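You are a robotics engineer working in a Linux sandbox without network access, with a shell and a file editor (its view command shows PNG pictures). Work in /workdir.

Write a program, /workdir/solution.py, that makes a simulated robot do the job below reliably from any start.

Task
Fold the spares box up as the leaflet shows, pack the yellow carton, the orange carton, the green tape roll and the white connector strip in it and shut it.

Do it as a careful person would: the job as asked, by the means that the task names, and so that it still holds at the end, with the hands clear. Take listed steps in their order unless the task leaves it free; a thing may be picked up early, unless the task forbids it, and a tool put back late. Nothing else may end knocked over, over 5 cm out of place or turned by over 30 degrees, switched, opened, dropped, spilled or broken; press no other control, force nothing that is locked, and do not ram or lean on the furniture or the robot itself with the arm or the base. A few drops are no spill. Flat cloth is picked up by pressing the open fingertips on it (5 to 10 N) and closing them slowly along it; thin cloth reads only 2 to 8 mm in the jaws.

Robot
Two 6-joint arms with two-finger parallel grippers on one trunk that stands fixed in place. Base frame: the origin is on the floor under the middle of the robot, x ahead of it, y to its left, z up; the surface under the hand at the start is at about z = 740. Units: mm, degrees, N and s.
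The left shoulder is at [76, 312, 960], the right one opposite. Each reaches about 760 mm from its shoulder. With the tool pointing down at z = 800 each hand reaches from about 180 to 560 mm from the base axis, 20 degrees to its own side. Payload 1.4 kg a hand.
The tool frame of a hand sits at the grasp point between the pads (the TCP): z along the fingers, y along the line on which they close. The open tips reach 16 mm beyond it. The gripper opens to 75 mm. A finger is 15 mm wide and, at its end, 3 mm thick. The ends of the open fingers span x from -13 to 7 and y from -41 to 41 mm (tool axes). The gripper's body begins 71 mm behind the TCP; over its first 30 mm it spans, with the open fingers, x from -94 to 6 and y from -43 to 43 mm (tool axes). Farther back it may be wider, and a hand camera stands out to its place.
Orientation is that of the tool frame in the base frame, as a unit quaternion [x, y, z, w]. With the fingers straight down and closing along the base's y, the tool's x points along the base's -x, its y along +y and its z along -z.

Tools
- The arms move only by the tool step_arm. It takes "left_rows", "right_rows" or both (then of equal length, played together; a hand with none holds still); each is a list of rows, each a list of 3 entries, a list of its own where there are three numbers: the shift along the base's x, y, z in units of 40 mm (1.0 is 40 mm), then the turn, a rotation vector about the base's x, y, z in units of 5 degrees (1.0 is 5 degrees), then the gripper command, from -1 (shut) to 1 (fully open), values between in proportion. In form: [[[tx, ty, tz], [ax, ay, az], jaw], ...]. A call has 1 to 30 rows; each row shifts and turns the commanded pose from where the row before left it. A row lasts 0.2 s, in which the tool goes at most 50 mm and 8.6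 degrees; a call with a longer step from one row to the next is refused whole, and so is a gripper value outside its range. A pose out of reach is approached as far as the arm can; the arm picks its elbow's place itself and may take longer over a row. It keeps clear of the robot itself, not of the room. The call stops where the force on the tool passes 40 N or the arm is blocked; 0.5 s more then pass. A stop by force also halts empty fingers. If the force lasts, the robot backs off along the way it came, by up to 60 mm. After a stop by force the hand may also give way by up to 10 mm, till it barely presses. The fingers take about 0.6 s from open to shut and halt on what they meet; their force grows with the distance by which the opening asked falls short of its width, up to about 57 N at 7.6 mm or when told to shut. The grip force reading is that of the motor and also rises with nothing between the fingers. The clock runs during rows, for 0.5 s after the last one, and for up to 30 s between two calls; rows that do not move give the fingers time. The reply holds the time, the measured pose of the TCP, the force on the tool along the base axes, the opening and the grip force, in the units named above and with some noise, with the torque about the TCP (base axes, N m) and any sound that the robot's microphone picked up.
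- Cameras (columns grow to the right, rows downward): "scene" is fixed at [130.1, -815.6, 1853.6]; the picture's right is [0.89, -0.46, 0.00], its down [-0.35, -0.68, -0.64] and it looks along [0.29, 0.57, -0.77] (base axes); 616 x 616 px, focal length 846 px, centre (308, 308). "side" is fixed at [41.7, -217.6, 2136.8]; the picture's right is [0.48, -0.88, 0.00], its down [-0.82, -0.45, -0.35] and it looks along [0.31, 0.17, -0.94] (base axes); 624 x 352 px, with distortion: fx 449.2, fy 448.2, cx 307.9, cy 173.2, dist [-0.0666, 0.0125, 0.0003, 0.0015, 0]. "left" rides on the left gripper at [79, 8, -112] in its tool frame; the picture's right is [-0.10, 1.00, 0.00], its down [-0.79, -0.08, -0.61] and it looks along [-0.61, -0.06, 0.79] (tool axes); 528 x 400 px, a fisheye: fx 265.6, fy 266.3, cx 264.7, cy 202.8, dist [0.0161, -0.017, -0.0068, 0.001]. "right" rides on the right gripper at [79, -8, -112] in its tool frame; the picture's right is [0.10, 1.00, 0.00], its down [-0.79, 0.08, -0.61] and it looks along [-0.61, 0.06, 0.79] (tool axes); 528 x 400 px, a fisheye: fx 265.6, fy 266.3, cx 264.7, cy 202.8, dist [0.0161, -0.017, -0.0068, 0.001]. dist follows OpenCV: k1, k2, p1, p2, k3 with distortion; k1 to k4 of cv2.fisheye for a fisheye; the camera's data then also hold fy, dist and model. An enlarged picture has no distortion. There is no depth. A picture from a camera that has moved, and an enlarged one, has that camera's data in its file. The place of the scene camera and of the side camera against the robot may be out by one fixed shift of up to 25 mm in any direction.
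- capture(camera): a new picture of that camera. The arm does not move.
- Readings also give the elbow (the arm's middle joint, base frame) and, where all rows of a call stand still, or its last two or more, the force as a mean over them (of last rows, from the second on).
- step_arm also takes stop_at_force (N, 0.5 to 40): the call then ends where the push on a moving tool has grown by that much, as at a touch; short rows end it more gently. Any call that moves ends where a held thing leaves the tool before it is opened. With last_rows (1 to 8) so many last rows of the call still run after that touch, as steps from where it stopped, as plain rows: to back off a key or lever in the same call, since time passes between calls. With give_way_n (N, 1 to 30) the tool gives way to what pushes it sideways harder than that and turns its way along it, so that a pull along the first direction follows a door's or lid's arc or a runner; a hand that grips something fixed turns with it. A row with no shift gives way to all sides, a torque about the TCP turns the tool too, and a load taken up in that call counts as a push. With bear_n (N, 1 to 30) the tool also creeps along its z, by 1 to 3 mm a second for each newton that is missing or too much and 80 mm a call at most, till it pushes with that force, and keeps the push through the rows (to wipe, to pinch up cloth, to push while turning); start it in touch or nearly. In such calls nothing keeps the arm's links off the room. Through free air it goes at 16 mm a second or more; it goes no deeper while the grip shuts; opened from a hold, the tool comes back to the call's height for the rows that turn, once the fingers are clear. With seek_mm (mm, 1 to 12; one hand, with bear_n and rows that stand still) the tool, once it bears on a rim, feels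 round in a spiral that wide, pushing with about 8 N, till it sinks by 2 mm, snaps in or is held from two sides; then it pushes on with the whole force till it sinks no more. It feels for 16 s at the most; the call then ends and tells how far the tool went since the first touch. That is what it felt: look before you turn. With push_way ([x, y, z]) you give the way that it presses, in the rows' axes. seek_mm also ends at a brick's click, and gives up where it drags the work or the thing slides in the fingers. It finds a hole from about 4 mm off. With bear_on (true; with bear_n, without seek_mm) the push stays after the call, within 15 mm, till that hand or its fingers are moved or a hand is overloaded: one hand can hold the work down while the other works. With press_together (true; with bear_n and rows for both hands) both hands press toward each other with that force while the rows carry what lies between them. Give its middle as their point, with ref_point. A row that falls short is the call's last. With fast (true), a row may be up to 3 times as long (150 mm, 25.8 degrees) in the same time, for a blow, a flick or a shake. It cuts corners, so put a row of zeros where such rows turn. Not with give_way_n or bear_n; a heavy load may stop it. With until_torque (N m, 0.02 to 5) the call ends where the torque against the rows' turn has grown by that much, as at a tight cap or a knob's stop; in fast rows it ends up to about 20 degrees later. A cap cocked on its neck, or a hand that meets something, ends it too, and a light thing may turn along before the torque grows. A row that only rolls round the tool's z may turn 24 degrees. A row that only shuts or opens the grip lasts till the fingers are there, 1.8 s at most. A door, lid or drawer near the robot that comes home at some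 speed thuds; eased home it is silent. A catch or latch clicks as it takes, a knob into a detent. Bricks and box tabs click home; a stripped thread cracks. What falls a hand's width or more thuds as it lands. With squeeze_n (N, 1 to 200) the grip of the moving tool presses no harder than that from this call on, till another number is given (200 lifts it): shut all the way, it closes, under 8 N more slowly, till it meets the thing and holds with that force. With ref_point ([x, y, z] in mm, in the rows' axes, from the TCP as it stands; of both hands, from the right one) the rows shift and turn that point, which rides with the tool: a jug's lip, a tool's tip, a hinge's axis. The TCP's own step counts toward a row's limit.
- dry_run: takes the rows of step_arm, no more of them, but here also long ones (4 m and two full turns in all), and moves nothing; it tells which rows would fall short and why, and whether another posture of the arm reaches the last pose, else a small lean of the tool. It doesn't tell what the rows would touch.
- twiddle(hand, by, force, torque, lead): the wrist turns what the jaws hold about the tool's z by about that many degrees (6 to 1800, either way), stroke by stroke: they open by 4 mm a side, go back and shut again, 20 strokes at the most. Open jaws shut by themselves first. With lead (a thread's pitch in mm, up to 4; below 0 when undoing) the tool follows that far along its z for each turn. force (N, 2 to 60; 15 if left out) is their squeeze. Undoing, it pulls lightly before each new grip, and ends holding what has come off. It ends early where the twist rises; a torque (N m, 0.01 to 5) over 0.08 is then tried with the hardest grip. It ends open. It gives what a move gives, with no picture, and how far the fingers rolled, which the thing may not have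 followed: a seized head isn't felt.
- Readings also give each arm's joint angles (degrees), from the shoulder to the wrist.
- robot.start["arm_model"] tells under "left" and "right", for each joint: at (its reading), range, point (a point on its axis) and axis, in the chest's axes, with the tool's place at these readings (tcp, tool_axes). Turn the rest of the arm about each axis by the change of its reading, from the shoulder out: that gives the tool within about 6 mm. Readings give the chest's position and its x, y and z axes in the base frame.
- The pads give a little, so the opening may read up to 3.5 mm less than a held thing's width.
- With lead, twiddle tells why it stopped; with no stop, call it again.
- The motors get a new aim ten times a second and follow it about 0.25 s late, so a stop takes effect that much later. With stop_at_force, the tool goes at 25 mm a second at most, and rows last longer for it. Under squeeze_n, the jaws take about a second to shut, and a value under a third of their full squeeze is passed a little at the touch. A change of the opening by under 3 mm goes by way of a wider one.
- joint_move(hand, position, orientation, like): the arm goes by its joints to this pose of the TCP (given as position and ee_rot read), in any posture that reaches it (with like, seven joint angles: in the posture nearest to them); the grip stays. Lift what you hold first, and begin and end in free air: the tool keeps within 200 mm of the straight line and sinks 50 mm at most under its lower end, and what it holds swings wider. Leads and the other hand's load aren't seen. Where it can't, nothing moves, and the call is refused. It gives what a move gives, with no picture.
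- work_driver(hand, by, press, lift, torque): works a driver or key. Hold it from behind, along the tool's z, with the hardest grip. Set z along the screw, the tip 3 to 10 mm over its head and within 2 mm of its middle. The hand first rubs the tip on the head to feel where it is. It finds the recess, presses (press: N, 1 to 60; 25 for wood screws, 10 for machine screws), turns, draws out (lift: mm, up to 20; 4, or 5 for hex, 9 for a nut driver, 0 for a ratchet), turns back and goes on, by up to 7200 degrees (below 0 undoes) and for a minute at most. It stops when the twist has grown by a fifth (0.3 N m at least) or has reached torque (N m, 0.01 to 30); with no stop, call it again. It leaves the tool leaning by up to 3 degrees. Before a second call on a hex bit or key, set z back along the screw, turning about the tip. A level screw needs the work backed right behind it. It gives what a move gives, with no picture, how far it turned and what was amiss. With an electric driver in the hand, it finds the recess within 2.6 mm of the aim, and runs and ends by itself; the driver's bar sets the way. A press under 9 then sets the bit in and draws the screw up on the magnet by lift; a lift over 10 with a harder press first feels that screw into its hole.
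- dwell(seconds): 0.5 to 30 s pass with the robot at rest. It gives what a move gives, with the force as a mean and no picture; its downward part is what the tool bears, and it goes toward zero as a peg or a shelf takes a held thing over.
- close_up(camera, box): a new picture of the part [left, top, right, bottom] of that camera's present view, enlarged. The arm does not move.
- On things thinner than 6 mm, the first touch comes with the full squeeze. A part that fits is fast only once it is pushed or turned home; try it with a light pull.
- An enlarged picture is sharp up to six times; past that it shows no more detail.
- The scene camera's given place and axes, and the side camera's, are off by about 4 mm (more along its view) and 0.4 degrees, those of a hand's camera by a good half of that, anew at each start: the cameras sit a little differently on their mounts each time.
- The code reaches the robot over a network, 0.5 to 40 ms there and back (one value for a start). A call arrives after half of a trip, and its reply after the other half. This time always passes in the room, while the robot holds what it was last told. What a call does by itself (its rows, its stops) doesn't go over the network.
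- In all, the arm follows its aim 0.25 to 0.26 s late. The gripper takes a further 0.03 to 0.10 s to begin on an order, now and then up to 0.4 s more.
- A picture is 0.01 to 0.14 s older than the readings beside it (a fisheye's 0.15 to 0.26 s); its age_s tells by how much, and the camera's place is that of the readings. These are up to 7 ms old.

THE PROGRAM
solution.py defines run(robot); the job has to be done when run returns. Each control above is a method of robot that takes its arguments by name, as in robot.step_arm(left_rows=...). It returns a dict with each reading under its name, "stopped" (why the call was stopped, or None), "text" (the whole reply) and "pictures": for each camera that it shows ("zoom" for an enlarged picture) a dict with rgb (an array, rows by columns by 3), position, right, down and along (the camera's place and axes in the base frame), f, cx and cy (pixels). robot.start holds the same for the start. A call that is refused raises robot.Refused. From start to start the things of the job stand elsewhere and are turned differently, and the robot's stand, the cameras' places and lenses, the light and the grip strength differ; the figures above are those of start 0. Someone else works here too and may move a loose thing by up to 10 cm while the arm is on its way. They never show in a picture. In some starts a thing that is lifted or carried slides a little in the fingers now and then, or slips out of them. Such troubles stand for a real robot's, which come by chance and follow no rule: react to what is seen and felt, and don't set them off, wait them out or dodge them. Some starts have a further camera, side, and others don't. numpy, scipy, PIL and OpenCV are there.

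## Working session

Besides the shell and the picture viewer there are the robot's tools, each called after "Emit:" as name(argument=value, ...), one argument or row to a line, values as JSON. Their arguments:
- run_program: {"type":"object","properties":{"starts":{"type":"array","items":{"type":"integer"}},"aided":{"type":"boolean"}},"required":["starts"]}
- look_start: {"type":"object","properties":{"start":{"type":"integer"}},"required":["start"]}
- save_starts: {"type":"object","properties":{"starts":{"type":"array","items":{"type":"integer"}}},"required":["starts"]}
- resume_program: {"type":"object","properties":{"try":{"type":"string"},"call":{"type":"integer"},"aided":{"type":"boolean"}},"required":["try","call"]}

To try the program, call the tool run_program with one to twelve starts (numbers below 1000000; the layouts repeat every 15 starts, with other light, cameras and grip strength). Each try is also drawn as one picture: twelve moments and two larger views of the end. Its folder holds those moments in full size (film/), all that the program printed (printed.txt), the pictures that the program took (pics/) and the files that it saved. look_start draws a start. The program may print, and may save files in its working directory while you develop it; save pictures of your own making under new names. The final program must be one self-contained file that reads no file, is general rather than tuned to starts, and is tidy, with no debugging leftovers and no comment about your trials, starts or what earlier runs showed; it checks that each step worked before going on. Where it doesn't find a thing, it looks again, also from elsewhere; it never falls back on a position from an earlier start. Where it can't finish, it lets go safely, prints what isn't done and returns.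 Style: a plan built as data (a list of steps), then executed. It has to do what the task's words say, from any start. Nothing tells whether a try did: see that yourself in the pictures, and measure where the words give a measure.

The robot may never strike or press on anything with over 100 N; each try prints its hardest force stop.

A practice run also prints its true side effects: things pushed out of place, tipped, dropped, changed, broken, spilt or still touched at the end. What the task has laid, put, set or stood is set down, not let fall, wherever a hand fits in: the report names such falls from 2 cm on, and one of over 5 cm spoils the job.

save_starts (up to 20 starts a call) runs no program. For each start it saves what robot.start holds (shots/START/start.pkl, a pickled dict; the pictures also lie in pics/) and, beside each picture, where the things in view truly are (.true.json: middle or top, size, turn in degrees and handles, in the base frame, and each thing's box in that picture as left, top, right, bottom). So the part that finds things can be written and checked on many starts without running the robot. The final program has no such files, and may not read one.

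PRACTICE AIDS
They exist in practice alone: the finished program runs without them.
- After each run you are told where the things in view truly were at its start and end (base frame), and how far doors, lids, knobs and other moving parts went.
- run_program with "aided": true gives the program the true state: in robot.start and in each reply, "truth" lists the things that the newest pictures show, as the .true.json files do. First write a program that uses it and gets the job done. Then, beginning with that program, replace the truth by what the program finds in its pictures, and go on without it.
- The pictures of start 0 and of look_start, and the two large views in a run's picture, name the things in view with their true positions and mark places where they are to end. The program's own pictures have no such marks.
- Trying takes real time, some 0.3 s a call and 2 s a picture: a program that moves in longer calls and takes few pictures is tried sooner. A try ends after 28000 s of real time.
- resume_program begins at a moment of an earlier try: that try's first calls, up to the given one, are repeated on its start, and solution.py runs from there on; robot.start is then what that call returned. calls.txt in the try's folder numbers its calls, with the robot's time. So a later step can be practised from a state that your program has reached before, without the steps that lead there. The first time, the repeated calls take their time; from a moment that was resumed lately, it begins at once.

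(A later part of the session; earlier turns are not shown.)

Emit:
run_program(
  starts=[75,77,78,79,80,81,83,85,88,89],
  aided=true,
)

```text
start 75: the program ran to its end; ended at 1743 s after 740 calls; force stops 1, the hardest at 40 N; side effects: none; picture: runs/119_start75/film.png
truly, at the start (base frame, mm): spares box middle [489.0, -187.0, 741.0], turned 19.0 degrees; yellow carton middle [335.0, 202.0, 749.0], turned -115.0 degrees; spares box inside top [488.0, -185.0, 743.0], turned 19.0 degrees; orange carton middle [475.0, 176.0, 749.0], turned -90.0 degrees; green tape roll middle [645.0, 43.0, 749.0], turned 128.0 degrees; white connector strip middle [571.0, 167.0, 748.0], turned -160.0 degrees; spares box left back ear middle [350.0, -124.0, 741.0], turned to 0.0 degrees (shut 90.0, open 0.0); spares box left lid wing middle [325.0, -22.0, 741.0], turned to 0.0 degrees (shut 90.0, open 0.0); spares box left side middle [384.0, -223.0, 741.0], turned to 0.0 degrees (shut 90.0, open 0.0); spares box back wall middle [454.0, -87.0, 741.0], turned to -0.0 degrees (shut 90.0, open 0.0); brass thumb nut middle [355.0, 465.0, 747.0], turned -90.0 degrees; spares box lid middle [421.0, 8.0, 741.0], turned to 0.0 degrees (shut 90.0, open 0.0); ring burr middle [355.0, 540.0, 752.0], turned -90.0 degrees; rusty burr middle [355.0, 375.0, 755.0], turned -90.0 degrees; spares box lid flap middle [390.0, 98.0, 741.0], turned to 0.0 degrees (shut 90.0, open 0.0); coffee grinder middle [495.0, 465.0, 808.0], turned -90.0 degrees
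truly, at the end (base frame, mm): spares box middle [373.0, -129.0, 741.0], turned 11.0 degrees; yellow carton middle [412.0, -157.0, 752.0], turned -171.0 degrees; spares box inside top [373.0, -127.0, 743.0], turned 11.0 degrees; orange carton middle [357.0, -163.0, 752.0], turned -171.0 degrees; green tape roll middle [405.0, -103.0, 752.0], turned 71.0 degrees; white connector strip middle [325.0, -109.0, 751.0], turned 102.0 degrees; rusty burr middle [355.0, 375.0, 755.0], turned -90.0 degrees; new burr middle [400.0, 305.0, 755.0], turned -90.0 degrees; spares box left front ear middle [332.0, -217.0, 766.0], turned to 89.6 degrees (shut 90.0, open 0.0); spares box wall top middle [388.0, -206.0, 789.0], turned to 91.7 degrees (shut 90.0, open 0.0); brass thumb nut middle [355.0, 465.0, 747.0], turned -90.0 degrees; spares box front wall middle [389.0, -209.0, 766.0], turned to 89.4 degrees (shut 90.0, open 0.0); spares box inner wall middle [387.0, -202.0, 766.0], turned to 87.5 degrees (shut 90.0, open 0.0); spares box lid flap middle [386.0, -198.0, 766.0], turned to 85.9 degrees (shut 90.0, open 0.0); spares box left lid wing middle [305.0, -138.0, 774.0], turned to 134.1 degrees (shut 90.0, open 0.0); spares box left side middle [288.0, -145.0, 766.0], turned to 89.5 degrees (shut 90.0, open 0.0)
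truly, parts that move: spares box left back ear turns from 90 (shut) to 0 (open) degrees: 0 at the start, -13.8 to 152.8 on the way, 89.4 at the end; spares box left lid wing turns from 90 (shut) to 0 (open) degrees: 0 at the start, 0 to 172 on the way, 134.1 at the end; spares box left side turns from 90 (shut) to 0 (open) degrees: 0 at the start, 0 to 142.6 on the way, 89.5 at the end; spares box back wall turns from 90 (shut) to 0 (open) degrees: -0 at the start, -1.8 to 90.8 on the way, 87.6 at the end; spares box lid turns from 90 (shut) to 0 (open) degrees: 0 at the start, -0.2 to 93.8 on the way, 93.7 at the end; spares box lid flap turns from 90 (shut) to 0 (open) degrees: 0 at the start, 0 to 114.3 on the way, 85.9 at the end; spares box left front ear turns from 90 (shut) to 0 (open) degrees: -0 at the start, -13.5 to 140.4 on the way, 89.6 at the end; spares box front wall turns from 90 (shut) to 0 (open) degrees: -0 at the start, -0.2 to 92.7 on the way, 89.4 at the end
['CK 740 step 12']

start 77: the program ran to its end; ended at 2165 s after 904 calls; force stops 1, the hardest at 40 N; side effects: none; picture: runs/119_start77/film.png
truly, at the start (base frame, mm): spares box middle [483.0, -224.0, 741.0], turned -3.0 degrees; yellow carton middle [523.0, 201.0, 749.0], turned 176.0 degrees; spares box inside top [483.0, -223.0, 743.0], turned -3.0 degrees; orange carton middle [554.0, 128.0, 749.0], turned 44.0 degrees; green tape roll middle [410.0, 133.0, 749.0], turned 123.0 degrees; white connector strip middle [742.0, 197.0, 748.0], turned 1.0 degrees; spares box left back ear middle [377.0, -114.0, 741.0], turned to 0.0 degrees (shut 90.0, open 0.0); spares box left side middle [372.0, -219.0, 741.0], turned to 0.0 degrees (shut 90.0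, open 0.0); new burr middle [400.0, 305.0, 755.0], turned -90.0 degrees; spares box back wall middle [488.0, -119.0, 741.0], turned to -0.0 degrees (shut 90.0, open 0.0); spares box left lid wing middle [392.0, -10.0, 741.0], turned to 0.0 degrees (shut 90.0, open 0.0); spares box left front ear middle [368.0, -326.0, 741.0], turned to -0.0 degrees (shut 90.0, open 0.0); spares box lid flap middle [497.0, 78.0, 741.0], turned to 0.0 degrees (shut 90.0, open 0.0); rusty burr middle [355.0, 375.0, 755.0], turned -90.0 degrees; spares box lid middle [492.0, -18.0, 741.0], turned to 0.0 degrees (shut 90.0, open 0.0); spares box front wall middle [478.0, -330.0, 741.0], turned to -0.0 degrees (shut 90.0, open 0.0)
truly, at the end (base frame, mm): spares box middle [370.0, -145.0, 741.0], turned 0.0 degrees; yellow carton middle [402.0, -191.0, 752.0], turned 180.0 degrees; spares box inside top [370.0, -143.0, 743.0], turned 0.0 degrees; orange carton middle [332.0, -177.0, 752.0], turned -180.0 degrees; green tape roll middle [331.0, -103.0, 752.0], turned -20.0 degrees; white connector strip middle [395.0, -98.0, 751.0], turned -179.0 degrees; spares box wall top middle [370.0, -223.0, 789.0], turned to 90.6 degrees (shut 90.0, open 0.0); rusty burr middle [355.0, 375.0, 755.0], turned -90.0 degrees; spares box left front ear middle [313.0, -223.0, 766.0], turned to 89.6 degrees (shut 90.0, open 0.0); spares box front wall middle [370.0, -227.0, 766.0], turned to 89.4 degrees (shut 90.0, open 0.0); spares box inner wall middle [370.0, -220.0, 766.0], turned to 88.6 degrees (shut 90.0, open 0.0); spares box lid flap middle [370.0, -215.0, 767.0], turned to 85.9 degrees (shut 90.0, open 0.0); new burr middle [400.0, 305.0, 755.0], turned -90.0 degrees; brass thumb nut middle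 [355.0, 465.0, 747.0], turned -90.0 degrees; spares box right front ear middle [428.0, -224.0, 766.0], turned to 89.6 degrees (shut 90.0, open 0.0); spares box lid middle [370.0, -138.0, 788.0], turned to 93.8 degrees (shut 90.0, open 0.0)
truly, parts that move: spares box left back ear turns from 90 (shut) to 0 (open) degrees: 0 at the start, -6.2 to 151.8 on the way, 89.4 at the end; spares box left side turns from 90 (shut) to 0 (open) degrees: 0 at the start, 0 to 138.7 on the way, 89.4 at the end; spares box back wall turns from 90 (shut) to 0 (open) degrees: -0 at the start, -1.2 to 91 on the way, 87.5 at the end; spares box left lid wing turns from 90 (shut) to 0 (open) degrees: 0 at the start, 0 to 163.8 on the way, 96.9 at the end; spares box left front ear turns from 90 (shut) to 0 (open) degrees: -0 at the start, -6 to 140.2 on the way, 89.6 at the end; spares box lid flap turns from 90 (shut) to 0 (open) degrees: 0 at the start, 0 to 130.8 on the way, 85.9 at the end; spares box lid turns from 90 (shut) to 0 (open) degrees: 0 at the start, -0.2 to 93.8 on the way, 93.8 at the end; spares box front wall turns from 90 (shut) to 0 (open) degrees: -0 at the start, -0.2 to 92.9 on the way, 89.4 at the end
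['CK 904 step 12']
FAILED at 242 the right side does not stay folded

start 78: the program ran to its end; ended at 1775 s after 747 calls; force stops 1, the hardest at 40 N; side effects: none; picture: runs/119_start78/film.png
truly, at the start (base frame, mm): spares box middle [499.0, -97.0, 741.0], turned 148.0 degrees; yellow carton middle [413.0, 240.0, 749.0], turned 50.0 degrees; spares box inside top [499.0, -98.0, 743.0], turned 148.0 degrees; orange carton middle [531.0, 209.0, 749.0], turned 5.0 degrees; green tape roll middle [404.0, 168.0, 749.0], turned -93.0 degrees; white connector strip middle [597.0, 140.0, 748.0], turned 124.0 degrees; spares box right back ear middle [350.0, -128.0, 741.0], turned to 0.0 degrees (shut 90.0, open 0.0); rusty burr middle [355.0, 475.0, 755.0], turned -90.0 degrees; spares box right side middle [405.0, -39.0, 741.0], turned to 0.0 degrees (shut 90.0, open 0.0); spares box right lid wing middle [304.0, -222.0, 741.0], turned to 0.0 degrees (shut 90.0, open 0.0); brass thumb nut middle [355.0, 565.0, 747.0], turned -90.0 degrees; spares box back wall middle [444.0, -187.0, 741.0], turned to -0.0 degrees (shut 90.0, open 0.0); new burr middle [400.0, 405.0, 755.0], turned -90.0 degrees; ring burr middle [355.0, 640.0, 752.0], turned -90.0 degrees; spares box lid middle [391.0, -272.0, 741.0], turned to 0.0 degrees (shut 90.0, open 0.0); spares box right front ear middle [462.0, 53.0, 741.0], turned to -0.0 degrees (shut 90.0, open 0.0)
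truly, at the end (base frame, mm): spares box middle [449.0, -5.0, 741.0], turned 178.0 degrees; yellow carton middle [486.0, 35.0, 752.0], turned -2.0 degrees; spares box inside top [448.0, -7.0, 743.0], turned 178.0 degrees; orange carton middle [410.0, 23.0, 752.0], turned -1.0 degrees; green tape roll middle [409.0, -50.0, 752.0], turned 62.0 degrees; white connector strip middle [484.0, -48.0, 751.0], turned 179.0 degrees; new burr middle [400.0, 405.0, 755.0], turned -90.0 degrees; rusty burr middle [355.0, 475.0, 755.0], turned -90.0 degrees; brass thumb nut middle [355.0, 565.0, 747.0], turned -90.0 degrees; scrap tray middle [540.0, 400.0, 751.0], turned -90.0 degrees; spares box right back ear middle [387.0, -82.0, 766.0], turned to 89.4 degrees (shut 90.0, open 0.0); spares box right front ear middle [393.0, 75.0, 766.0], turned to 89.6 degrees (shut 90.0, open 0.0); coffee grinder middle [495.0, 565.0, 808.0], turned -90.0 degrees; spares box wall top middle [451.0, 74.0, 790.0], turned to 90.5 degrees (shut 90.0, open 0.0); spares box back wall middle [446.0, -88.0, 766.0], turned to 87.6 degrees (shut 90.0, open 0.0); spares box front wall middle [451.0, 77.0, 766.0], turned to 89.4 degrees (shut 90.0, open 0.0)
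truly, parts that move: spares box right back ear turns from 90 (shut) to 0 (open) degrees: 0 at the start, -8.5 to 153.8 on the way, 89.4 at the end; spares box right side turns from 90 (shut) to 0 (open) degrees: 0 at the start, 0 to 140.2 on the way, 89.7 at the end; spares box right lid wing turns from 90 (shut) to 0 (open) degrees: 0 at the start, 0 to 172 on the way, 102.1 at the end; spares box back wall turns from 90 (shut) to 0 (open) degrees: -0 at the start, -1.9 to 90.8 on the way, 87.6 at the end; spares box lid turns from 90 (shut) to 0 (open) degrees: 0 at the start, -0.2 to 94.9 on the way, 94.9 at the end; spares box right front ear turns from 90 (shut) to 0 (open) degrees: -0 at the start, -8.2 to 139.9 on the way, 89.6 at the end; spares box lid flap turns from 90 (shut) to 0 (open) degrees: 0 at the start, 0 to 115.5 on the way, 84.8 at the end; spares box left lid wing turns from 90 (shut) to 0 (open) degrees: 0 at the start, -0.3 to 156.2 on the way, 92.4 at the end
['CK 747 step 12']

start 79: the program ran to its end; ended at 1886 s after 820 calls; force stops 3, the hardest at 40 N; side effects: none; picture: runs/119_start79/film.png
truly, at the start (base frame, mm): spares box middle [515.0, -170.0, 741.0], turned 167.0 degrees; yellow carton middle [491.0, 222.0, 749.0], turned 39.0 degrees; spares box inside top [515.0, -172.0, 743.0], turned 167.0 degrees; orange carton middle [463.0, 66.0, 749.0], turned -63.0 degrees; green tape roll middle [603.0, 177.0, 749.0], turned 12.0 degrees; white connector strip middle [623.0, 52.0, 748.0], turned 62.0 degrees; brass thumb nut middle [405.0, 515.0, 747.0], turned -90.0 degrees; spares box right side middle [408.0, -145.0, 741.0], turned to 0.0 degrees (shut 90.0, open 0.0); ring burr middle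 [405.0, 590.0, 752.0], turned -90.0 degrees; spares box right back ear middle [384.0, -247.0, 741.0], turned to 0.0 degrees (shut 90.0, open 0.0); rusty burr middle [405.0, 425.0, 755.0], turned -90.0 degrees; spares box right front ear middle [433.0, -40.0, 741.0], turned to -0.0 degrees (shut 90.0, open 0.0); spares box back wall middle [491.0, -273.0, 741.0], turned to -0.0 degrees (shut 90.0, open 0.0); coffee grinder middle [545.0, 515.0, 808.0], turned -90.0 degrees; spares box right lid wing middle [369.0, -351.0, 741.0], turned to 0.0 degrees (shut 90.0, open 0.0); new burr middle [450.0, 355.0, 755.0], turned -90.0 degrees
truly, at the end (base frame, mm): spares box middle [430.0, 73.0, 741.0], turned -177.0 degrees; yellow carton middle [465.0, 117.0, 752.0], turned 3.0 degrees; spares box inside top [430.0, 71.0, 743.0], turned -177.0 degrees; orange carton middle [398.0, 100.0, 752.0], turned -177.0 degrees; green tape roll middle [473.0, 22.0, 752.0], turned -88.0 degrees; white connector strip middle [414.0, 28.0, 751.0], turned 3.0 degrees; rusty burr middle [405.0, 425.0, 755.0], turned -90.0 degrees; new burr middle [450.0, 355.0, 755.0], turned -90.0 degrees; spares box wall top middle [426.0, 151.0, 790.0], turned to 88.3 degrees (shut 90.0, open 0.0); spares box right front ear middle [369.0, 148.0, 766.0], turned to 89.6 degrees (shut 90.0, open 0.0); spares box front wall middle [426.0, 154.0, 766.0], turned to 89.4 degrees (shut 90.0, open 0.0); spares box inner wall middle [427.0, 147.0, 766.0], turned to 90.9 degrees (shut 90.0, open 0.0); spares box lid flap middle [427.0, 143.0, 765.0], turned to 85.5 degrees (shut 90.0, open 0.0); brass thumb nut middle [405.0, 515.0, 747.0], turned -90.0 degrees; spares box left front ear middle [484.0, 154.0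, 766.0], turned to 89.6 degrees (shut 90.0, open 0.0); spares box right side middle [344.0, 68.0, 766.0], turned to 89.5 degrees (shut 90.0, open 0.0)
truly, parts that move: spares box right side turns from 90 (shut) to 0 (open) degrees: 0 at the start, 0 to 138.1 on the way, 89.5 at the end; spares box right back ear turns from 90 (shut) to 0 (open) degrees: 0 at the start, -5.2 to 153.1 on the way, 89.4 at the end; spares box right front ear turns from 90 (shut) to 0 (open) degrees: -0 at the start, -5 to 139.9 on the way, 89.6 at the end; spares box back wall turns from 90 (shut) to 0 (open) degrees: -0 at the start, -1.1 to 90.6 on the way, 87.5 at the end; spares box right lid wing turns from 90 (shut) to 0 (open) degrees: 0 at the start, -0.1 to 172 on the way, 102 at the end; spares box front wall turns from 90 (shut) to 0 (open) degrees: -0 at the start, -7.8 to 90.5 on the way, 89.4 at the end; spares box lid turns from 90 (shut) to 0 (open) degrees: 0 at the start, -0.3 to 94.2 on the way, 94.2 at the end; spares box lid flap turns from 90 (shut) to 0 (open) degrees: 0 at the start, 0 to 110 on the way, 85.5 at the end
['CK 820 step 12']

start 80: the program ran to its end; ended at 1865 s after 793 calls; force stops 1, the hardest at 40 N; side effects: none; picture: runs/119_start80/film.png
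truly, at the start (base frame, mm): spares box middle [470.0, -282.0, 741.0], turned -6.0 degrees; yellow carton middle [394.0, 245.0, 749.0], turned -91.0 degrees; spares box inside top [471.0, -280.0, 743.0], turned -6.0 degrees; orange carton middle [607.0, 140.0, 749.0], turned 73.0 degrees; green tape roll middle [311.0, 117.0, 749.0], turned -114.0 degrees; white connector strip middle [508.0, 228.0, 748.0], turned 36.0 degrees; brass thumb nut middle [355.0, 515.0, 747.0], turned -90.0 degrees; spares box left back ear middle [372.0, -165.0, 741.0], turned to 0.0 degrees (shut 90.0, open 0.0); ring burr middle [355.0, 590.0, 752.0], turned -90.0 degrees; rusty burr middle [355.0, 425.0, 755.0], turned -90.0 degrees; coffee grinder middle [495.0, 515.0, 808.0], turned -90.0 degrees; spares box left side middle [360.0, -270.0, 741.0], turned to 0.0 degrees (shut 90.0, open 0.0); spares box left lid wing middle [393.0, -63.0, 741.0], turned to 0.0 degrees (shut 90.0, open 0.0); spares box back wall middle [482.0, -177.0, 741.0], turned to -0.0 degrees (shut 90.0, open 0.0); spares box lid middle [493.0, -77.0, 741.0], turned to 0.0 degrees (shut 90.0, open 0.0); new burr middle [400.0, 355.0, 755.0], turned -90.0 degrees
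truly, at the end (base frame, mm): spares box middle [395.0, -105.0, 741.0], turned 1.0 degrees; yellow carton middle [359.0, -161.0, 752.0], turned -179.0 degrees; spares box inside top [395.0, -104.0, 743.0], turned 1.0 degrees; orange carton middle [425.0, -140.0, 752.0], turned 5.0 degrees; green tape roll middle [356.0, -64.0, 752.0], turned -154.0 degrees; white connector strip middle [425.0, -57.0, 751.0], turned 1.0 degrees; rusty burr middle [355.0, 425.0, 755.0], turned -90.0 degrees; new burr middle [400.0, 355.0, 755.0], turned -90.0 degrees; spares box wall top middle [397.0, -184.0, 790.0], turned to 90.4 degrees (shut 90.0, open 0.0); spares box left front ear middle [339.0, -185.0, 766.0], turned to 89.6 degrees (shut 90.0, open 0.0); spares box lid flap middle [396.0, -175.0, 782.0], turned to 90.0 degrees (shut 90.0, open 0.0); spares box front wall middle [397.0, -187.0, 766.0], turned to 89.4 degrees (shut 90.0, open 0.0); spares box inner wall middle [397.0, -180.0, 766.0], turned to 88.7 degrees (shut 90.0, open 0.0); brass thumb nut middle [355.0, 515.0, 747.0], turned -90.0 degrees; spares box right front ear middle [454.0, -183.0, 766.0], turned to 89.6 degrees (shut 90.0, open 0.0); spares box left lid wing middle [316.0, -104.0, 778.0], turned to 98.0 degrees (shut 90.0, open 0.0)
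truly, parts that move: spares box left back ear turns from 90 (shut) to 0 (open) degrees: 0 at the start, -10.9 to 151.7 on the way, 89.4 at the end; spares box left side turns from 90 (shut) to 0 (open) degrees: 0 at the start, 0 to 141.3 on the way, 89.3 at the end; spares box left lid wing turns from 90 (shut) to 0 (open) degrees: 0 at the start, 0 to 165.8 on the way, 98 at the end; spares box back wall turns from 90 (shut) to 0 (open) degrees: -0 at the start, -2.7 to 90.8 on the way, 87 at the end; spares box lid turns from 90 (shut) to 0 (open) degrees: 0 at the start, -0.6 to 88.6 on the way, 88.3 at the end; spares box left front ear turns from 90 (shut) to 0 (open) degrees: -0 at the start, -10.6 to 140.2 on the way, 89.6 at the end; spares box lid flap turns from 90 (shut) to 0 (open) degrees: 0 at the start, 0 to 114.8 on the way, 90 at the end; spares box front wall turns from 90 (shut) to 0 (open) degrees: -0 at the start, -0.2 to 90.7 on the way, 89.4 at the end
['CK 793 step 12']

start 81: the program ran to its end; ended at 1844 s after 791 calls; force stops 1, the hardest at 40 N; side effects: none; picture: runs/119_start81/film.png
truly, at the start (base frame, mm): spares box middle [521.0, -153.0, 741.0], turned 33.0 degrees; yellow carton middle [566.0, 127.0, 749.0], turned -19.0 degrees; spares box inside top [520.0, -151.0, 743.0], turned 33.0 degrees; orange carton middle [399.0, 267.0, 749.0], turned -93.0 degrees; green tape roll middle [502.0, 213.0, 749.0], turned 167.0 degrees; white connector strip middle [630.0, 299.0, 748.0], turned -80.0 degrees; spares box left back ear middle [370.0, -125.0, 741.0], turned to 0.0 degrees (shut 90.0, open 0.0); spares box left lid wing middle [322.0, -33.0, 741.0], turned to 0.0 degrees (shut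 90.0, open 0.0); spares box lid flap middle [355.0, 100.0, 741.0], turned to 0.0 degrees (shut 90.0, open 0.0); spares box back wall middle [463.0, -64.0, 741.0], turned to -0.0 degrees (shut 90.0, open 0.0); spares box left side middle [428.0, -213.0, 741.0], turned to 0.0 degrees (shut 90.0, open 0.0); spares box lid middle [408.0, 20.0, 741.0], turned to -0.0 degrees (shut 90.0, open 0.0); spares box right lid wing middle [490.0, 78.0, 741.0], turned to 0.0 degrees (shut 90.0, open 0.0); spares box left front ear middle [487.0, -303.0, 741.0], turned to -0.0 degrees (shut 90.0, open 0.0); spares box right back ear middle [555.0, -4.0, 741.0], turned to 0.0 degrees (shut 90.0, open 0.0); new burr middle [450.0, 455.0, 755.0], turned -90.0 degrees
truly, at the end (base frame, mm): spares box middle [450.0, -113.0, 741.0], turned 2.0 degrees; yellow carton middle [414.0, -83.0, 752.0], turned -89.0 degrees; spares box inside top [450.0, -111.0, 743.0], turned 2.0 degrees; orange carton middle [470.0, -80.0, 752.0], turned -58.0 degrees; green tape roll middle [487.0, -143.0, 752.0], turned 63.0 degrees; white connector strip middle [435.0, -134.0, 751.0], turned 32.0 degrees; spares box left front ear middle [395.0, -193.0, 766.0], turned to 89.6 degrees (shut 90.0, open 0.0); new burr middle [450.0, 455.0, 755.0], turned -90.0 degrees; spares box wall top middle [453.0, -191.0, 789.0], turned to 91.7 degrees (shut 90.0, open 0.0); spares box front wall middle [453.0, -194.0, 766.0], turned to 89.4 degrees (shut 90.0, open 0.0); rusty burr middle [405.0, 525.0, 755.0], turned -90.0 degrees; spares box inner wall middle [452.0, -187.0, 766.0], turned to 87.4 degrees (shut 90.0, open 0.0); spares box lid flap middle [452.0, -183.0, 764.0], turned to 85.0 degrees (shut 90.0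, open 0.0); spares box left side middle [364.0, -115.0, 766.0], turned to 89.6 degrees (shut 90.0, open 0.0); spares box left lid wing middle [368.0, -110.0, 768.0], turned to 89.4 degrees (shut 90.0, open 0.0); spares box right front ear middle [510.0, -189.0, 766.0], turned to 89.6 degrees (shut 90.0, open 0.0)
truly, parts that move: spares box left back ear turns from 90 (shut) to 0 (open) degrees: 0 at the start, -16.4 to 150.9 on the way, 89.4 at the end; spares box left lid wing turns from 90 (shut) to 0 (open) degrees: 0 at the start, 0 to 152.1 on the way, 89.4 at the end; spares box lid flap turns from 90 (shut) to 0 (open) degrees: 0 at the start, 0 to 119.1 on the way, 85 at the end; spares box back wall turns from 90 (shut) to 0 (open) degrees: -0 at the start, -4.4 to 91.2 on the way, 87.6 at the end; spares box left side turns from 90 (shut) to 0 (open) degrees: 0 at the start, 0 to 143.5 on the way, 89.6 at the end; spares box lid turns from 90 (shut) to 0 (open) degrees: -0 at the start, -0.5 to 94.7 on the way, 94.7 at the end; spares box right lid wing turns from 90 (shut) to 0 (open) degrees: 0 at the start, 0 to 172 on the way, 102.1 at the end; spares box left front ear turns from 90 (shut) to 0 (open) degrees: -0 at the start, -15.9 to 139.6 on the way, 89.6 at the end
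['CK 791 step 12']
FAILED at 170 the right hand met too much force

start 83: the program ran to its end; ended at 3890 s after 1714 calls; force stops 0; side effects: none; picture: runs/119_start83/film.png
truly, at the start (base frame, mm): spares box middle [449.0, -314.0, 741.0], turned -15.0 degrees; yellow carton middle [283.0, 121.0, 749.0], turned -126.0 degrees; spares box inside top [449.0, -312.0, 743.0], turned -15.0 degrees; orange carton middle [642.0, 174.0, 749.0], turned -139.0 degrees; green tape roll middle [619.0, 99.0, 749.0], turned -11.0 degrees; white connector strip middle [515.0, 103.0, 748.0], turned 79.0 degrees; coffee grinder middle [445.0, 465.0, 808.0], turned -90.0 degrees; ring burr middle [305.0, 540.0, 752.0], turned -90.0 degrees; spares box left back ear middle [369.0, -184.0, 741.0], turned to 0.0 degrees (shut 90.0, open 0.0); brass thumb nut middle [305.0, 465.0, 747.0], turned -90.0 degrees; spares box left lid wing middle [405.0, -86.0, 741.0], turned to 0.0 degrees (shut 90.0, open 0.0); rusty burr middle [305.0, 375.0, 755.0], turned -90.0 degrees; spares box left side middle [341.0, -286.0, 741.0], turned to 0.0 degrees (shut 90.0, open 0.0); spares box back wall middle [475.0, -211.0, 741.0], turned to -0.0 degrees (shut 90.0, open 0.0); hopper lid middle [420.0, 625.0, 754.0], turned -90.0 degrees; spares box lid middle [501.0, -114.0, 741.0], turned to 0.0 degrees (shut 90.0, open 0.0)
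truly, at the end (base frame, mm): spares box middle [335.0, -322.0, 741.0], turned -16.0 degrees; yellow carton middle [279.0, -344.0, 752.0], turned 168.0 degrees; spares box inside top [335.0, -321.0, 743.0], turned -16.0 degrees; orange carton middle [349.0, -364.0, 752.0], turned -14.0 degrees; green tape roll middle [377.0, -292.0, 752.0], turned 16.0 degrees; white connector strip middle [297.0, -283.0, 751.0], turned -15.0 degrees; spares box lid flap middle [352.0, -264.0, 944.0], turned to -3.9 degrees (shut 90.0, open 0.0); spares box left lid wing middle [275.0, -232.0, 849.0], turned to 87.8 degrees (shut 90.0, open 0.0); spares box lid middle [359.0, -237.0, 852.0], turned to 56.8 degrees (shut 90.0, open 0.0); spares box wall top middle [313.0, -398.0, 789.0], turned to 92.7 degrees (shut 90.0, open 0.0); spares box right lid wing middle [434.0, -278.0, 849.0], turned to 87.8 degrees (shut 90.0, open 0.0); spares box left front ear middle [257.0, -381.0, 766.0], turned to 89.6 degrees (shut 90.0, open 0.0); spares box inner wall middle [314.0, -394.0, 766.0], turned to 86.5 degrees (shut 90.0, open 0.0); spares box left side middle [251.0, -298.0, 766.0], turned to 89.6 degrees (shut 90.0, open 0.0); spares box front wall middle [312.0, -401.0, 766.0], turned to 89.4 degrees (shut 90.0, open 0.0); rusty burr middle [305.0, 375.0, 755.0], turned -90.0 degrees
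truly, parts that move: spares box left back ear turns from 90 (shut) to 0 (open) degrees: 0 at the start, -7.6 to 154.6 on the way, 88.5 at the end; spares box left lid wing turns from 90 (shut) to 0 (open) degrees: 0 at the start, 0 to 154.1 on the way, 87.8 at the end; spares box left side turns from 90 (shut) to 0 (open) degrees: 0 at the start, -0.1 to 139.7 on the way, 89.6 at the end; spares box back wall turns from 90 (shut) to 0 (open) degrees: -0 at the start, -2.3 to 90.8 on the way, 50.9 at the end; spares box lid turns from 90 (shut) to 0 (open) degrees: 0 at the start, -1.5 to 94.4 on the way, 56.8 at the end; spares box left front ear turns from 90 (shut) to 0 (open) degrees: -0 at the start, -7.3 to 138.9 on the way, 89.6 at the end; spares box front wall turns from 90 (shut) to 0 (open) degrees: -0 at the start, -0.2 to 90.6 on the way, 89.4 at the end; spares box wall top turns from 90 (shut) to 0 (open) degrees: -0 at the start, -1.1 to 95.3 on the way, 92.7 at the end
['CK 829 step 10']
FAILED at 557 the right hand met too much force
FAILED at 692 the left hand was stopped on its way
FAILED at 1090 the lid does not stay folded
FAILED at 1358 the lid does not stay folded
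FAILED at 1644 the lid does not stay folded
FAILED at 1703 there is no place for the box from which the step can be done
FAILED at 1710 there is no place for the box from which the step can be done
UNDONE 11 there is no place for the box from which the step can be done

start 85: the program ran to its end; ended at 1646 s after 682 calls; force stops 1, the hardest at 40 N; side effects: none; picture: runs/119_start85/film.png
truly, at the start (base frame, mm): spares box middle [406.0, -265.0, 741.0], turned -2.0 degrees; yellow carton middle [363.0, 164.0, 749.0], turned -159.0 degrees; spares box inside top [406.0, -264.0, 743.0], turned -2.0 degrees; orange carton middle [494.0, 104.0, 749.0], turned -81.0 degrees; green tape roll middle [266.0, -46.0, 749.0], turned -94.0 degrees; white connector strip middle [290.0, 187.0, 748.0], turned -113.0 degrees; spares box back wall middle [409.0, -160.0, 741.0], turned to -0.0 degrees (shut 90.0, open 0.0); spares box left side middle [295.0, -261.0, 741.0], turned to 0.0 degrees (shut 90.0, open 0.0); spares box left back ear middle [299.0, -156.0, 741.0], turned to 0.0 degrees (shut 90.0, open 0.0); brass thumb nut middle [305.0, 465.0, 747.0], turned -90.0 degrees; rusty burr middle [305.0, 375.0, 755.0], turned -90.0 degrees; spares box right side middle [516.0, -269.0, 741.0], turned to 0.0 degrees (shut 90.0, open 0.0); ring burr middle [305.0, 540.0, 752.0], turned -90.0 degrees; spares box right back ear middle [520.0, -164.0, 741.0], turned to 0.0 degrees (shut 90.0, open 0.0); spares box front wall middle [402.0, -371.0, 741.0], turned to -0.0 degrees (shut 90.0, open 0.0); spares box lid middle [413.0, -59.0, 741.0], turned to 0.0 degrees (shut 90.0, open 0.0)
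truly, at the end (base frame, mm): spares box middle [332.0, -153.0, 741.0], turned 4.0 degrees; yellow carton middle [298.0, -192.0, 752.0], turned 6.0 degrees; spares box inside top [332.0, -152.0, 743.0], turned 4.0 degrees; orange carton middle [347.0, -142.0, 752.0], turned -176.0 degrees; green tape roll middle [289.0, -109.0, 752.0], turned 123.0 degrees; white connector strip middle [359.0, -107.0, 751.0], turned -174.0 degrees; spares box wall top middle [338.0, -232.0, 789.0], turned to 93.0 degrees (shut 90.0, open 0.0); rusty burr middle [305.0, 375.0, 755.0], turned -90.0 degrees; new burr middle [350.0, 305.0, 755.0], turned -90.0 degrees; spares box left front ear middle [281.0, -236.0, 766.0], turned to 89.6 degrees (shut 90.0, open 0.0); spares box front wall middle [338.0, -235.0, 766.0], turned to 89.4 degrees (shut 90.0, open 0.0); spares box inner wall middle [338.0, -228.0, 766.0], turned to 86.1 degrees (shut 90.0, open 0.0); spares box lid flap middle [338.0, -223.0, 763.0], turned to 84.8 degrees (shut 90.0, open 0.0); brass thumb nut middle [305.0, 465.0, 747.0], turned -90.0 degrees; coffee grinder middle [445.0, 465.0, 808.0], turned -90.0 degrees; spares box lid middle [332.0, -146.0, 786.0], turned to 94.8 degrees (shut 90.0, open 0.0)
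truly, parts that move: spares box back wall turns from 90 (shut) to 0 (open) degrees: -0 at the start, -4.3 to 90.9 on the way, 87.6 at the end; spares box left side turns from 90 (shut) to 0 (open) degrees: 0 at the start, 0 to 147.6 on the way, 89.7 at the end; spares box left back ear turns from 90 (shut) to 0 (open) degrees: 0 at the start, -27.8 to 151.6 on the way, 89.4 at the end; spares box right side turns from 90 (shut) to 0 (open) degrees: 0 at the start, -0.1 to 143.2 on the way, 89.7 at the end; spares box right back ear turns from 90 (shut) to 0 (open) degrees: 0 at the start, -15 to 137.9 on the way, 89.4 at the end; spares box front wall turns from 90 (shut) to 0 (open) degrees: -0 at the start, -0.2 to 90.6 on the way, 89.4 at the end; spares box lid turns from 90 (shut) to 0 (open) degrees: 0 at the start, -0.2 to 94.9 on the way, 94.8 at the end; spares box left front ear turns from 90 (shut) to 0 (open) degrees: -0 at the start, -27.4 to 139.8 on the way, 89.6 at the end
['CK 682 step 12']

start 88: the program ran to its end; ended at 1546 s after 665 calls; force stops 0; side effects: none; picture: runs/119_start88/film.png
truly, at the start (base frame, mm): spares box middle [417.0, -60.0, 741.0], turned -160.0 degrees; yellow carton middle [424.0, 275.0, 749.0], turned 62.0 degrees; spares box inside top [417.0, -62.0, 743.0], turned -160.0 degrees; orange carton middle [338.0, 176.0, 749.0], turned 48.0 degrees; green tape roll middle [539.0, 280.0, 749.0], turned -80.0 degrees; white connector strip middle [645.0, 115.0, 748.0], turned 134.0 degrees; spares box right front ear middle [276.0, 3.0, 741.0], turned to -0.0 degrees (shut 90.0, open 0.0); spares box right side middle [313.0, -98.0, 741.0], turned to 0.0 degrees (shut 90.0, open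 0.0); spares box front wall middle [380.0, 39.0, 741.0], turned to -0.0 degrees (shut 90.0, open 0.0); spares box inner wall middle [361.0, 90.0, 741.0], turned to 0.0 degrees (shut 90.0, open 0.0); spares box wall top middle [371.0, 65.0, 741.0], turned to -0.0 degrees (shut 90.0, open 0.0); spares box right back ear middle [349.0, -197.0, 741.0], turned to 0.0 degrees (shut 90.0, open 0.0); spares box left front ear middle [483.0, 79.0, 741.0], turned to -0.0 degrees (shut 90.0, open 0.0); spares box back wall middle [453.0, -160.0, 741.0], turned to -0.0 degrees (shut 90.0, open 0.0); new burr middle [400.0, 455.0, 755.0], turned -90.0 degrees; spares box left side middle [520.0, -22.0, 741.0], turned to 0.0 degrees (shut 90.0, open 0.0)
truly, at the end (base frame, mm): spares box middle [446.0, 1.0, 741.0], turned 180.0 degrees; spares box inside top [446.0, -1.0, 743.0], turned 180.0 degrees; green tape roll middle [415.0, -39.0, 752.0], turned -123.0 degrees; white connector strip middle [487.0, -47.0, 751.0], turned 180.0 degrees; new burr middle [400.0, 455.0, 755.0], turned -90.0 degrees; rusty burr middle [355.0, 525.0, 755.0], turned -90.0 degrees; spares box right front ear middle [389.0, 80.0, 766.0], turned to 89.6 degrees (shut 90.0, open 0.0); spares box wall top middle [447.0, 80.0, 790.0], turned to 89.6 degrees (shut 90.0, open 0.0); scrap tray middle [540.0, 450.0, 751.0], turned -90.0 degrees; spares box right back ear middle [387.0, -77.0, 766.0], turned to 89.5 degrees (shut 90.0, open 0.0); spares box front wall middle [447.0, 83.0, 766.0], turned to 89.4 degrees (shut 90.0, open 0.0); spares box inner wall middle [447.0, 76.0, 766.0], turned to 89.5 degrees (shut 90.0, open 0.0); brass thumb nut middle [355.0, 615.0, 747.0], turned -90.0 degrees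; spares box back wall middle [446.0, -81.0, 766.0], turned to 87.6 degrees (shut 90.0, open 0.0); spares box lid flap middle [447.0, 71.0, 763.0], turned to 84.8 degrees (shut 90.0, open 0.0); spares box left front ear middle [504.0, 79.0, 766.0], turned to 89.6 degrees (shut 90.0, open 0.0)
truly, parts that move: spares box right front ear turns from 90 (shut) to 0 (open) degrees: -0 at the start, -0.2 to 139.6 on the way, 89.6 at the end; spares box right side turns from 90 (shut) to 0 (open) degrees: 0 at the start, 0 to 133.6 on the way, 89.7 at the end; spares box front wall turns from 90 (shut) to 0 (open) degrees: -0 at the start, -0.9 to 90.5 on the way, 89.4 at the end; spares box inner wall turns from 90 (shut) to 0 (open) degrees: 0 at the start, -0.1 to 110.4 on the way, 89.5 at the end; spares box wall top turns from 90 (shut) to 0 (open) degrees: -0 at the start, -1.9 to 93 on the way, 89.6 at the end; spares box right back ear turns from 90 (shut) to 0 (open) degrees: 0 at the start, 0 to 151.9 on the way, 89.5 at the end; spares box left front ear turns from 90 (shut) to 0 (open) degrees: -0 at the start, -12 to 140 on the way, 89.6 at the end; spares box back wall turns from 90 (shut) to 0 (open) degrees: -0 at the start, -1.2 to 91.1 on the way, 87.6 at the end
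['CK 665 step 12']

start 89: the program ran to its end; ended at 1717 s after 740 calls; force stops 2, the hardest at 40 N; side effects: none; picture: runs/119_start89/film.png
truly, at the start (base frame, mm): spares box middle [443.0, -263.0, 741.0], turned -14.0 degrees; yellow carton middle [357.0, 113.0, 749.0], turned 131.0 degrees; spares box inside top [443.0, -261.0, 743.0], turned -14.0 degrees; orange carton middle [723.0, 91.0, 749.0], turned -16.0 degrees; green tape roll middle [465.0, 114.0, 749.0], turned 155.0 degrees; white connector strip middle [542.0, 188.0, 748.0], turned -163.0 degrees; spares box left back ear middle [361.0, -134.0, 741.0], turned to 0.0 degrees (shut 90.0, open 0.0); spares box left side middle [335.0, -236.0, 741.0], turned to 0.0 degrees (shut 90.0, open 0.0); spares box back wall middle [468.0, -160.0, 741.0], turned to -0.0 degrees (shut 90.0, open 0.0); spares box left lid wing middle [396.0, -36.0, 741.0], turned to 0.0 degrees (shut 90.0, open 0.0); rusty burr middle [355.0, 425.0, 755.0], turned -90.0 degrees; brass thumb nut middle [355.0, 515.0, 747.0], turned -90.0 degrees; spares box left front ear middle [309.0, -341.0, 741.0], turned to -0.0 degrees (shut 90.0, open 0.0); spares box lid middle [492.0, -63.0, 741.0], turned to 0.0 degrees (shut 90.0, open 0.0); spares box front wall middle [417.0, -366.0, 741.0], turned to -0.0 degrees (shut 90.0, open 0.0); new burr middle [400.0, 355.0, 755.0], turned -90.0 degrees
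truly, at the end (base frame, mm): spares box middle [407.0, -147.0, 741.0], turned -4.0 degrees; yellow carton middle [362.0, -171.0, 752.0], turned 176.0 degrees; spares box inside top [407.0, -146.0, 743.0], turned -4.0 degrees; orange carton middle [432.0, -115.0, 752.0], turned 178.0 degrees; green tape roll middle [376.0, -98.0, 752.0], turned 173.0 degrees; white connector strip middle [436.0, -189.0, 751.0], turned 176.0 degrees; spares box wall top middle [402.0, -226.0, 789.0], turned to 93.0 degrees (shut 90.0, open 0.0); rusty burr middle [355.0, 425.0, 755.0], turned -90.0 degrees; spares box left front ear middle [344.0, -221.0, 766.0], turned to 89.6 degrees (shut 90.0, open 0.0); new burr middle [400.0, 355.0, 755.0], turned -90.0 degrees; spares box front wall middle [401.0, -229.0, 766.0], turned to 89.4 degrees (shut 90.0, open 0.0); spares box inner wall middle [402.0, -222.0, 766.0], turned to 86.2 degrees (shut 90.0, open 0.0); spares box lid flap middle [402.0, -217.0, 763.0], turned to 84.7 degrees (shut 90.0, open 0.0); spares box right front ear middle [459.0, -230.0, 766.0], turned to 89.6 degrees (shut 90.0, open 0.0); brass thumb nut middle [355.0, 515.0, 747.0], turned -90.0 degrees; spares box left side middle [321.0, -141.0, 766.0], turned to 89.7 degrees (shut 90.0, open 0.0)
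truly, parts that move: spares box left back ear turns from 90 (shut) to 0 (open) degrees: 0 at the start, -7.8 to 153 on the way, 89.4 at the end; spares box left side turns from 90 (shut) to 0 (open) degrees: 0 at the start, 0 to 139.8 on the way, 89.7 at the end; spares box back wall turns from 90 (shut) to 0 (open) degrees: -0 at the start, -4.6 to 90.8 on the way, 87.5 at the end; spares box left lid wing turns from 90 (shut) to 0 (open) degrees: 0 at the start, -0.5 to 155.2 on the way, 89.9 at the end; spares box left front ear turns from 90 (shut) to 0 (open) degrees: -0 at the start, -7.5 to 140.3 on the way, 89.6 at the end; spares box lid turns from 90 (shut) to 0 (open) degrees: 0 at the start, -0.1 to 95 on the way, 94.9 at the end; spares box front wall turns from 90 (shut) to 0 (open) degrees: -0 at the start, -0.4 to 90.5 on the way, 89.4 at the end; spares box wall top turns from 90 (shut) to 0 (open) degrees: -0 at the start, -0.3 to 95.4 on the way, 93 at the end
['CK 740 step 12']
```

```bash
cd /workdir; ls; ls src dev; wc -l src/*; ls runs | tail -15
```

```text
dev
pics
runs
shots
solution.py
src
start0
dev:
D.pkl
__pycache__
a.png
all.sh
b.png
build.py
col.py
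ed.py
ex.py
exp_fold.py
exp_l.py
exp_p1.py
exp_pinch.py
fm.py
g.py
hist.py
id.py
id2.py
kin.py
kin0.py
lint.py
main.py
maps.py
miss.py
mock.py
mockall.sh
mot.py
ov.png
ov.py
p
pics.py
reachmap.py
rect.py
sheet.py
sol.sh
sp.py
st.py
t.py
t2.py
top.py
tr.py
vis.py
vt.py
wrap.py

src:
10_base.py
20_arm.py
30_blank.py
40_vision.py
45_table.py
50_motion.py
60_cell.py
70_folds.py
75_pack.py
80_steps.py
    81 src/10_base.py
   100 src/20_arm.py
   123 src/30_blank.py
   357 src/40_vision.py
   129 src/45_table.py
   253 src/50_motion.py
   406 src/60_cell.py
   406 src/70_folds.py
   202 src/75_pack.py
    77 src/80_steps.py
  2134 total
118_start70
118_start71
118_start72
118_start73
118_start74
119_start75
119_start77
119_start78
119_start79
119_start80
119_start81
119_start83
119_start85
119_start88
119_start89
```

```bash
cd /workdir; cat src/80*
```

```text
# ---------------------------------------------------------------- the steps

def fold(cell, names, least, ways_for):
    """Work on the panels until each is seen to stay at its least angle or more."""
    for done in itertools.count():
        due = [name for name, angle in zip(names, np.resize(least, len(names))) if cell.belief.bend(name) < angle]
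        if not due:
            return
        if done == 5 * len(names):
            raise Failed(f'the {due[0]} does not stay folded')
        while not cell.perform([way for name in due for way in ways_for(cell.belief, name)]):
            put_aside(cell)


def pack(cell):
    """Set the spares down in the box, first bringing nearer those that no hand can take there."""
    cell.park()
    search_table(cell)
    for _ in range(5 * len(SPARES)):
        if not cell.loose:
            return
        if move := next_carry(cell):
            carry(cell, *move)
        elif not any(cell.slide_box(lambda place: next_carry(cell.with_box_at(place), need), 0) for need in (7, 1)):
            raise Failed(f'no hand can take the {next(iter(cell.loose))}')
    raise Failed('the spares do not stay in the hand')


def recover(cell):
    """Let go of everything and take both hands away."""
    for hand in sorted(SIDE, key=lambda hand: hand == cell.holder):
        with contextlib.suppress(Failed):
            cell.arms[hand].withdraw()
    cell.holder = None


Step = namedtuple('Step', 'task action arguments', defaults=((),))
PLAN = [
    Step('find the blank and the spares', Cell.survey),
    Step('fold both sides up', fold, (SIDES, 79, functools.partial(raise_ways, fold=150))),
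    Step('turn the four ears in', fold, (EARS, (68, 68, 82, 82), ear_ways)),
    Step('lift the edge of the inner wall', fold, (['inner wall'], 17, functools.partial(raise_ways, fold=48))),
    Step('raise the front wall', fold, (['front wall'], 35, front_wall_ways)),
    Step('bend the wall top over', fold, (['inner wall'], 42, wall_top_ways)),
    Step('roll the inner wall in until its tabs hold', fold, (['front wall'], 84, inner_wall_ways)),
    Step('fold the lid wings up', fold, (WINGS, 89, wing_ways)),
    Step('fold the lid flap up', fold, (['lid flap'], 52, functools.partial(raise_ways, fold=105))),
    Step('pack the four spares', pack),
    Step('raise the back wall and the lid', fold, (['lid'], 18, back_wall_ways)),
    Step('shut the lid with its wings and its flap inside', fold, (['lid'], 174, lid_ways)),
    Step('take the hands away', Cell.park),
]


def attempt(cell, step, tries=5):
    """Do a step, starting anew after a mishap. Gives what went wrong if it stays undone."""
    for again in range(tries):
        try:
            if again and cell.table:
                cell.reassess()
            return step.action(cell, *step.arguments)
        except (Failed, cell.robot.Refused, np.linalg.LinAlgError, cv2.error) as mishap:
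            reason = str(mishap)
            recover(cell)
    return reason


def run(robot):
    cell = Cell(robot)
    for number, step in enumerate(PLAN):
        reason = attempt(cell, step)
        if reason:
            print(f'Stopped because {reason}. Not done:', '; '.join(left.task for left in PLAN[number:]))
            return
    print('The box is folded, packed and shut.')
```

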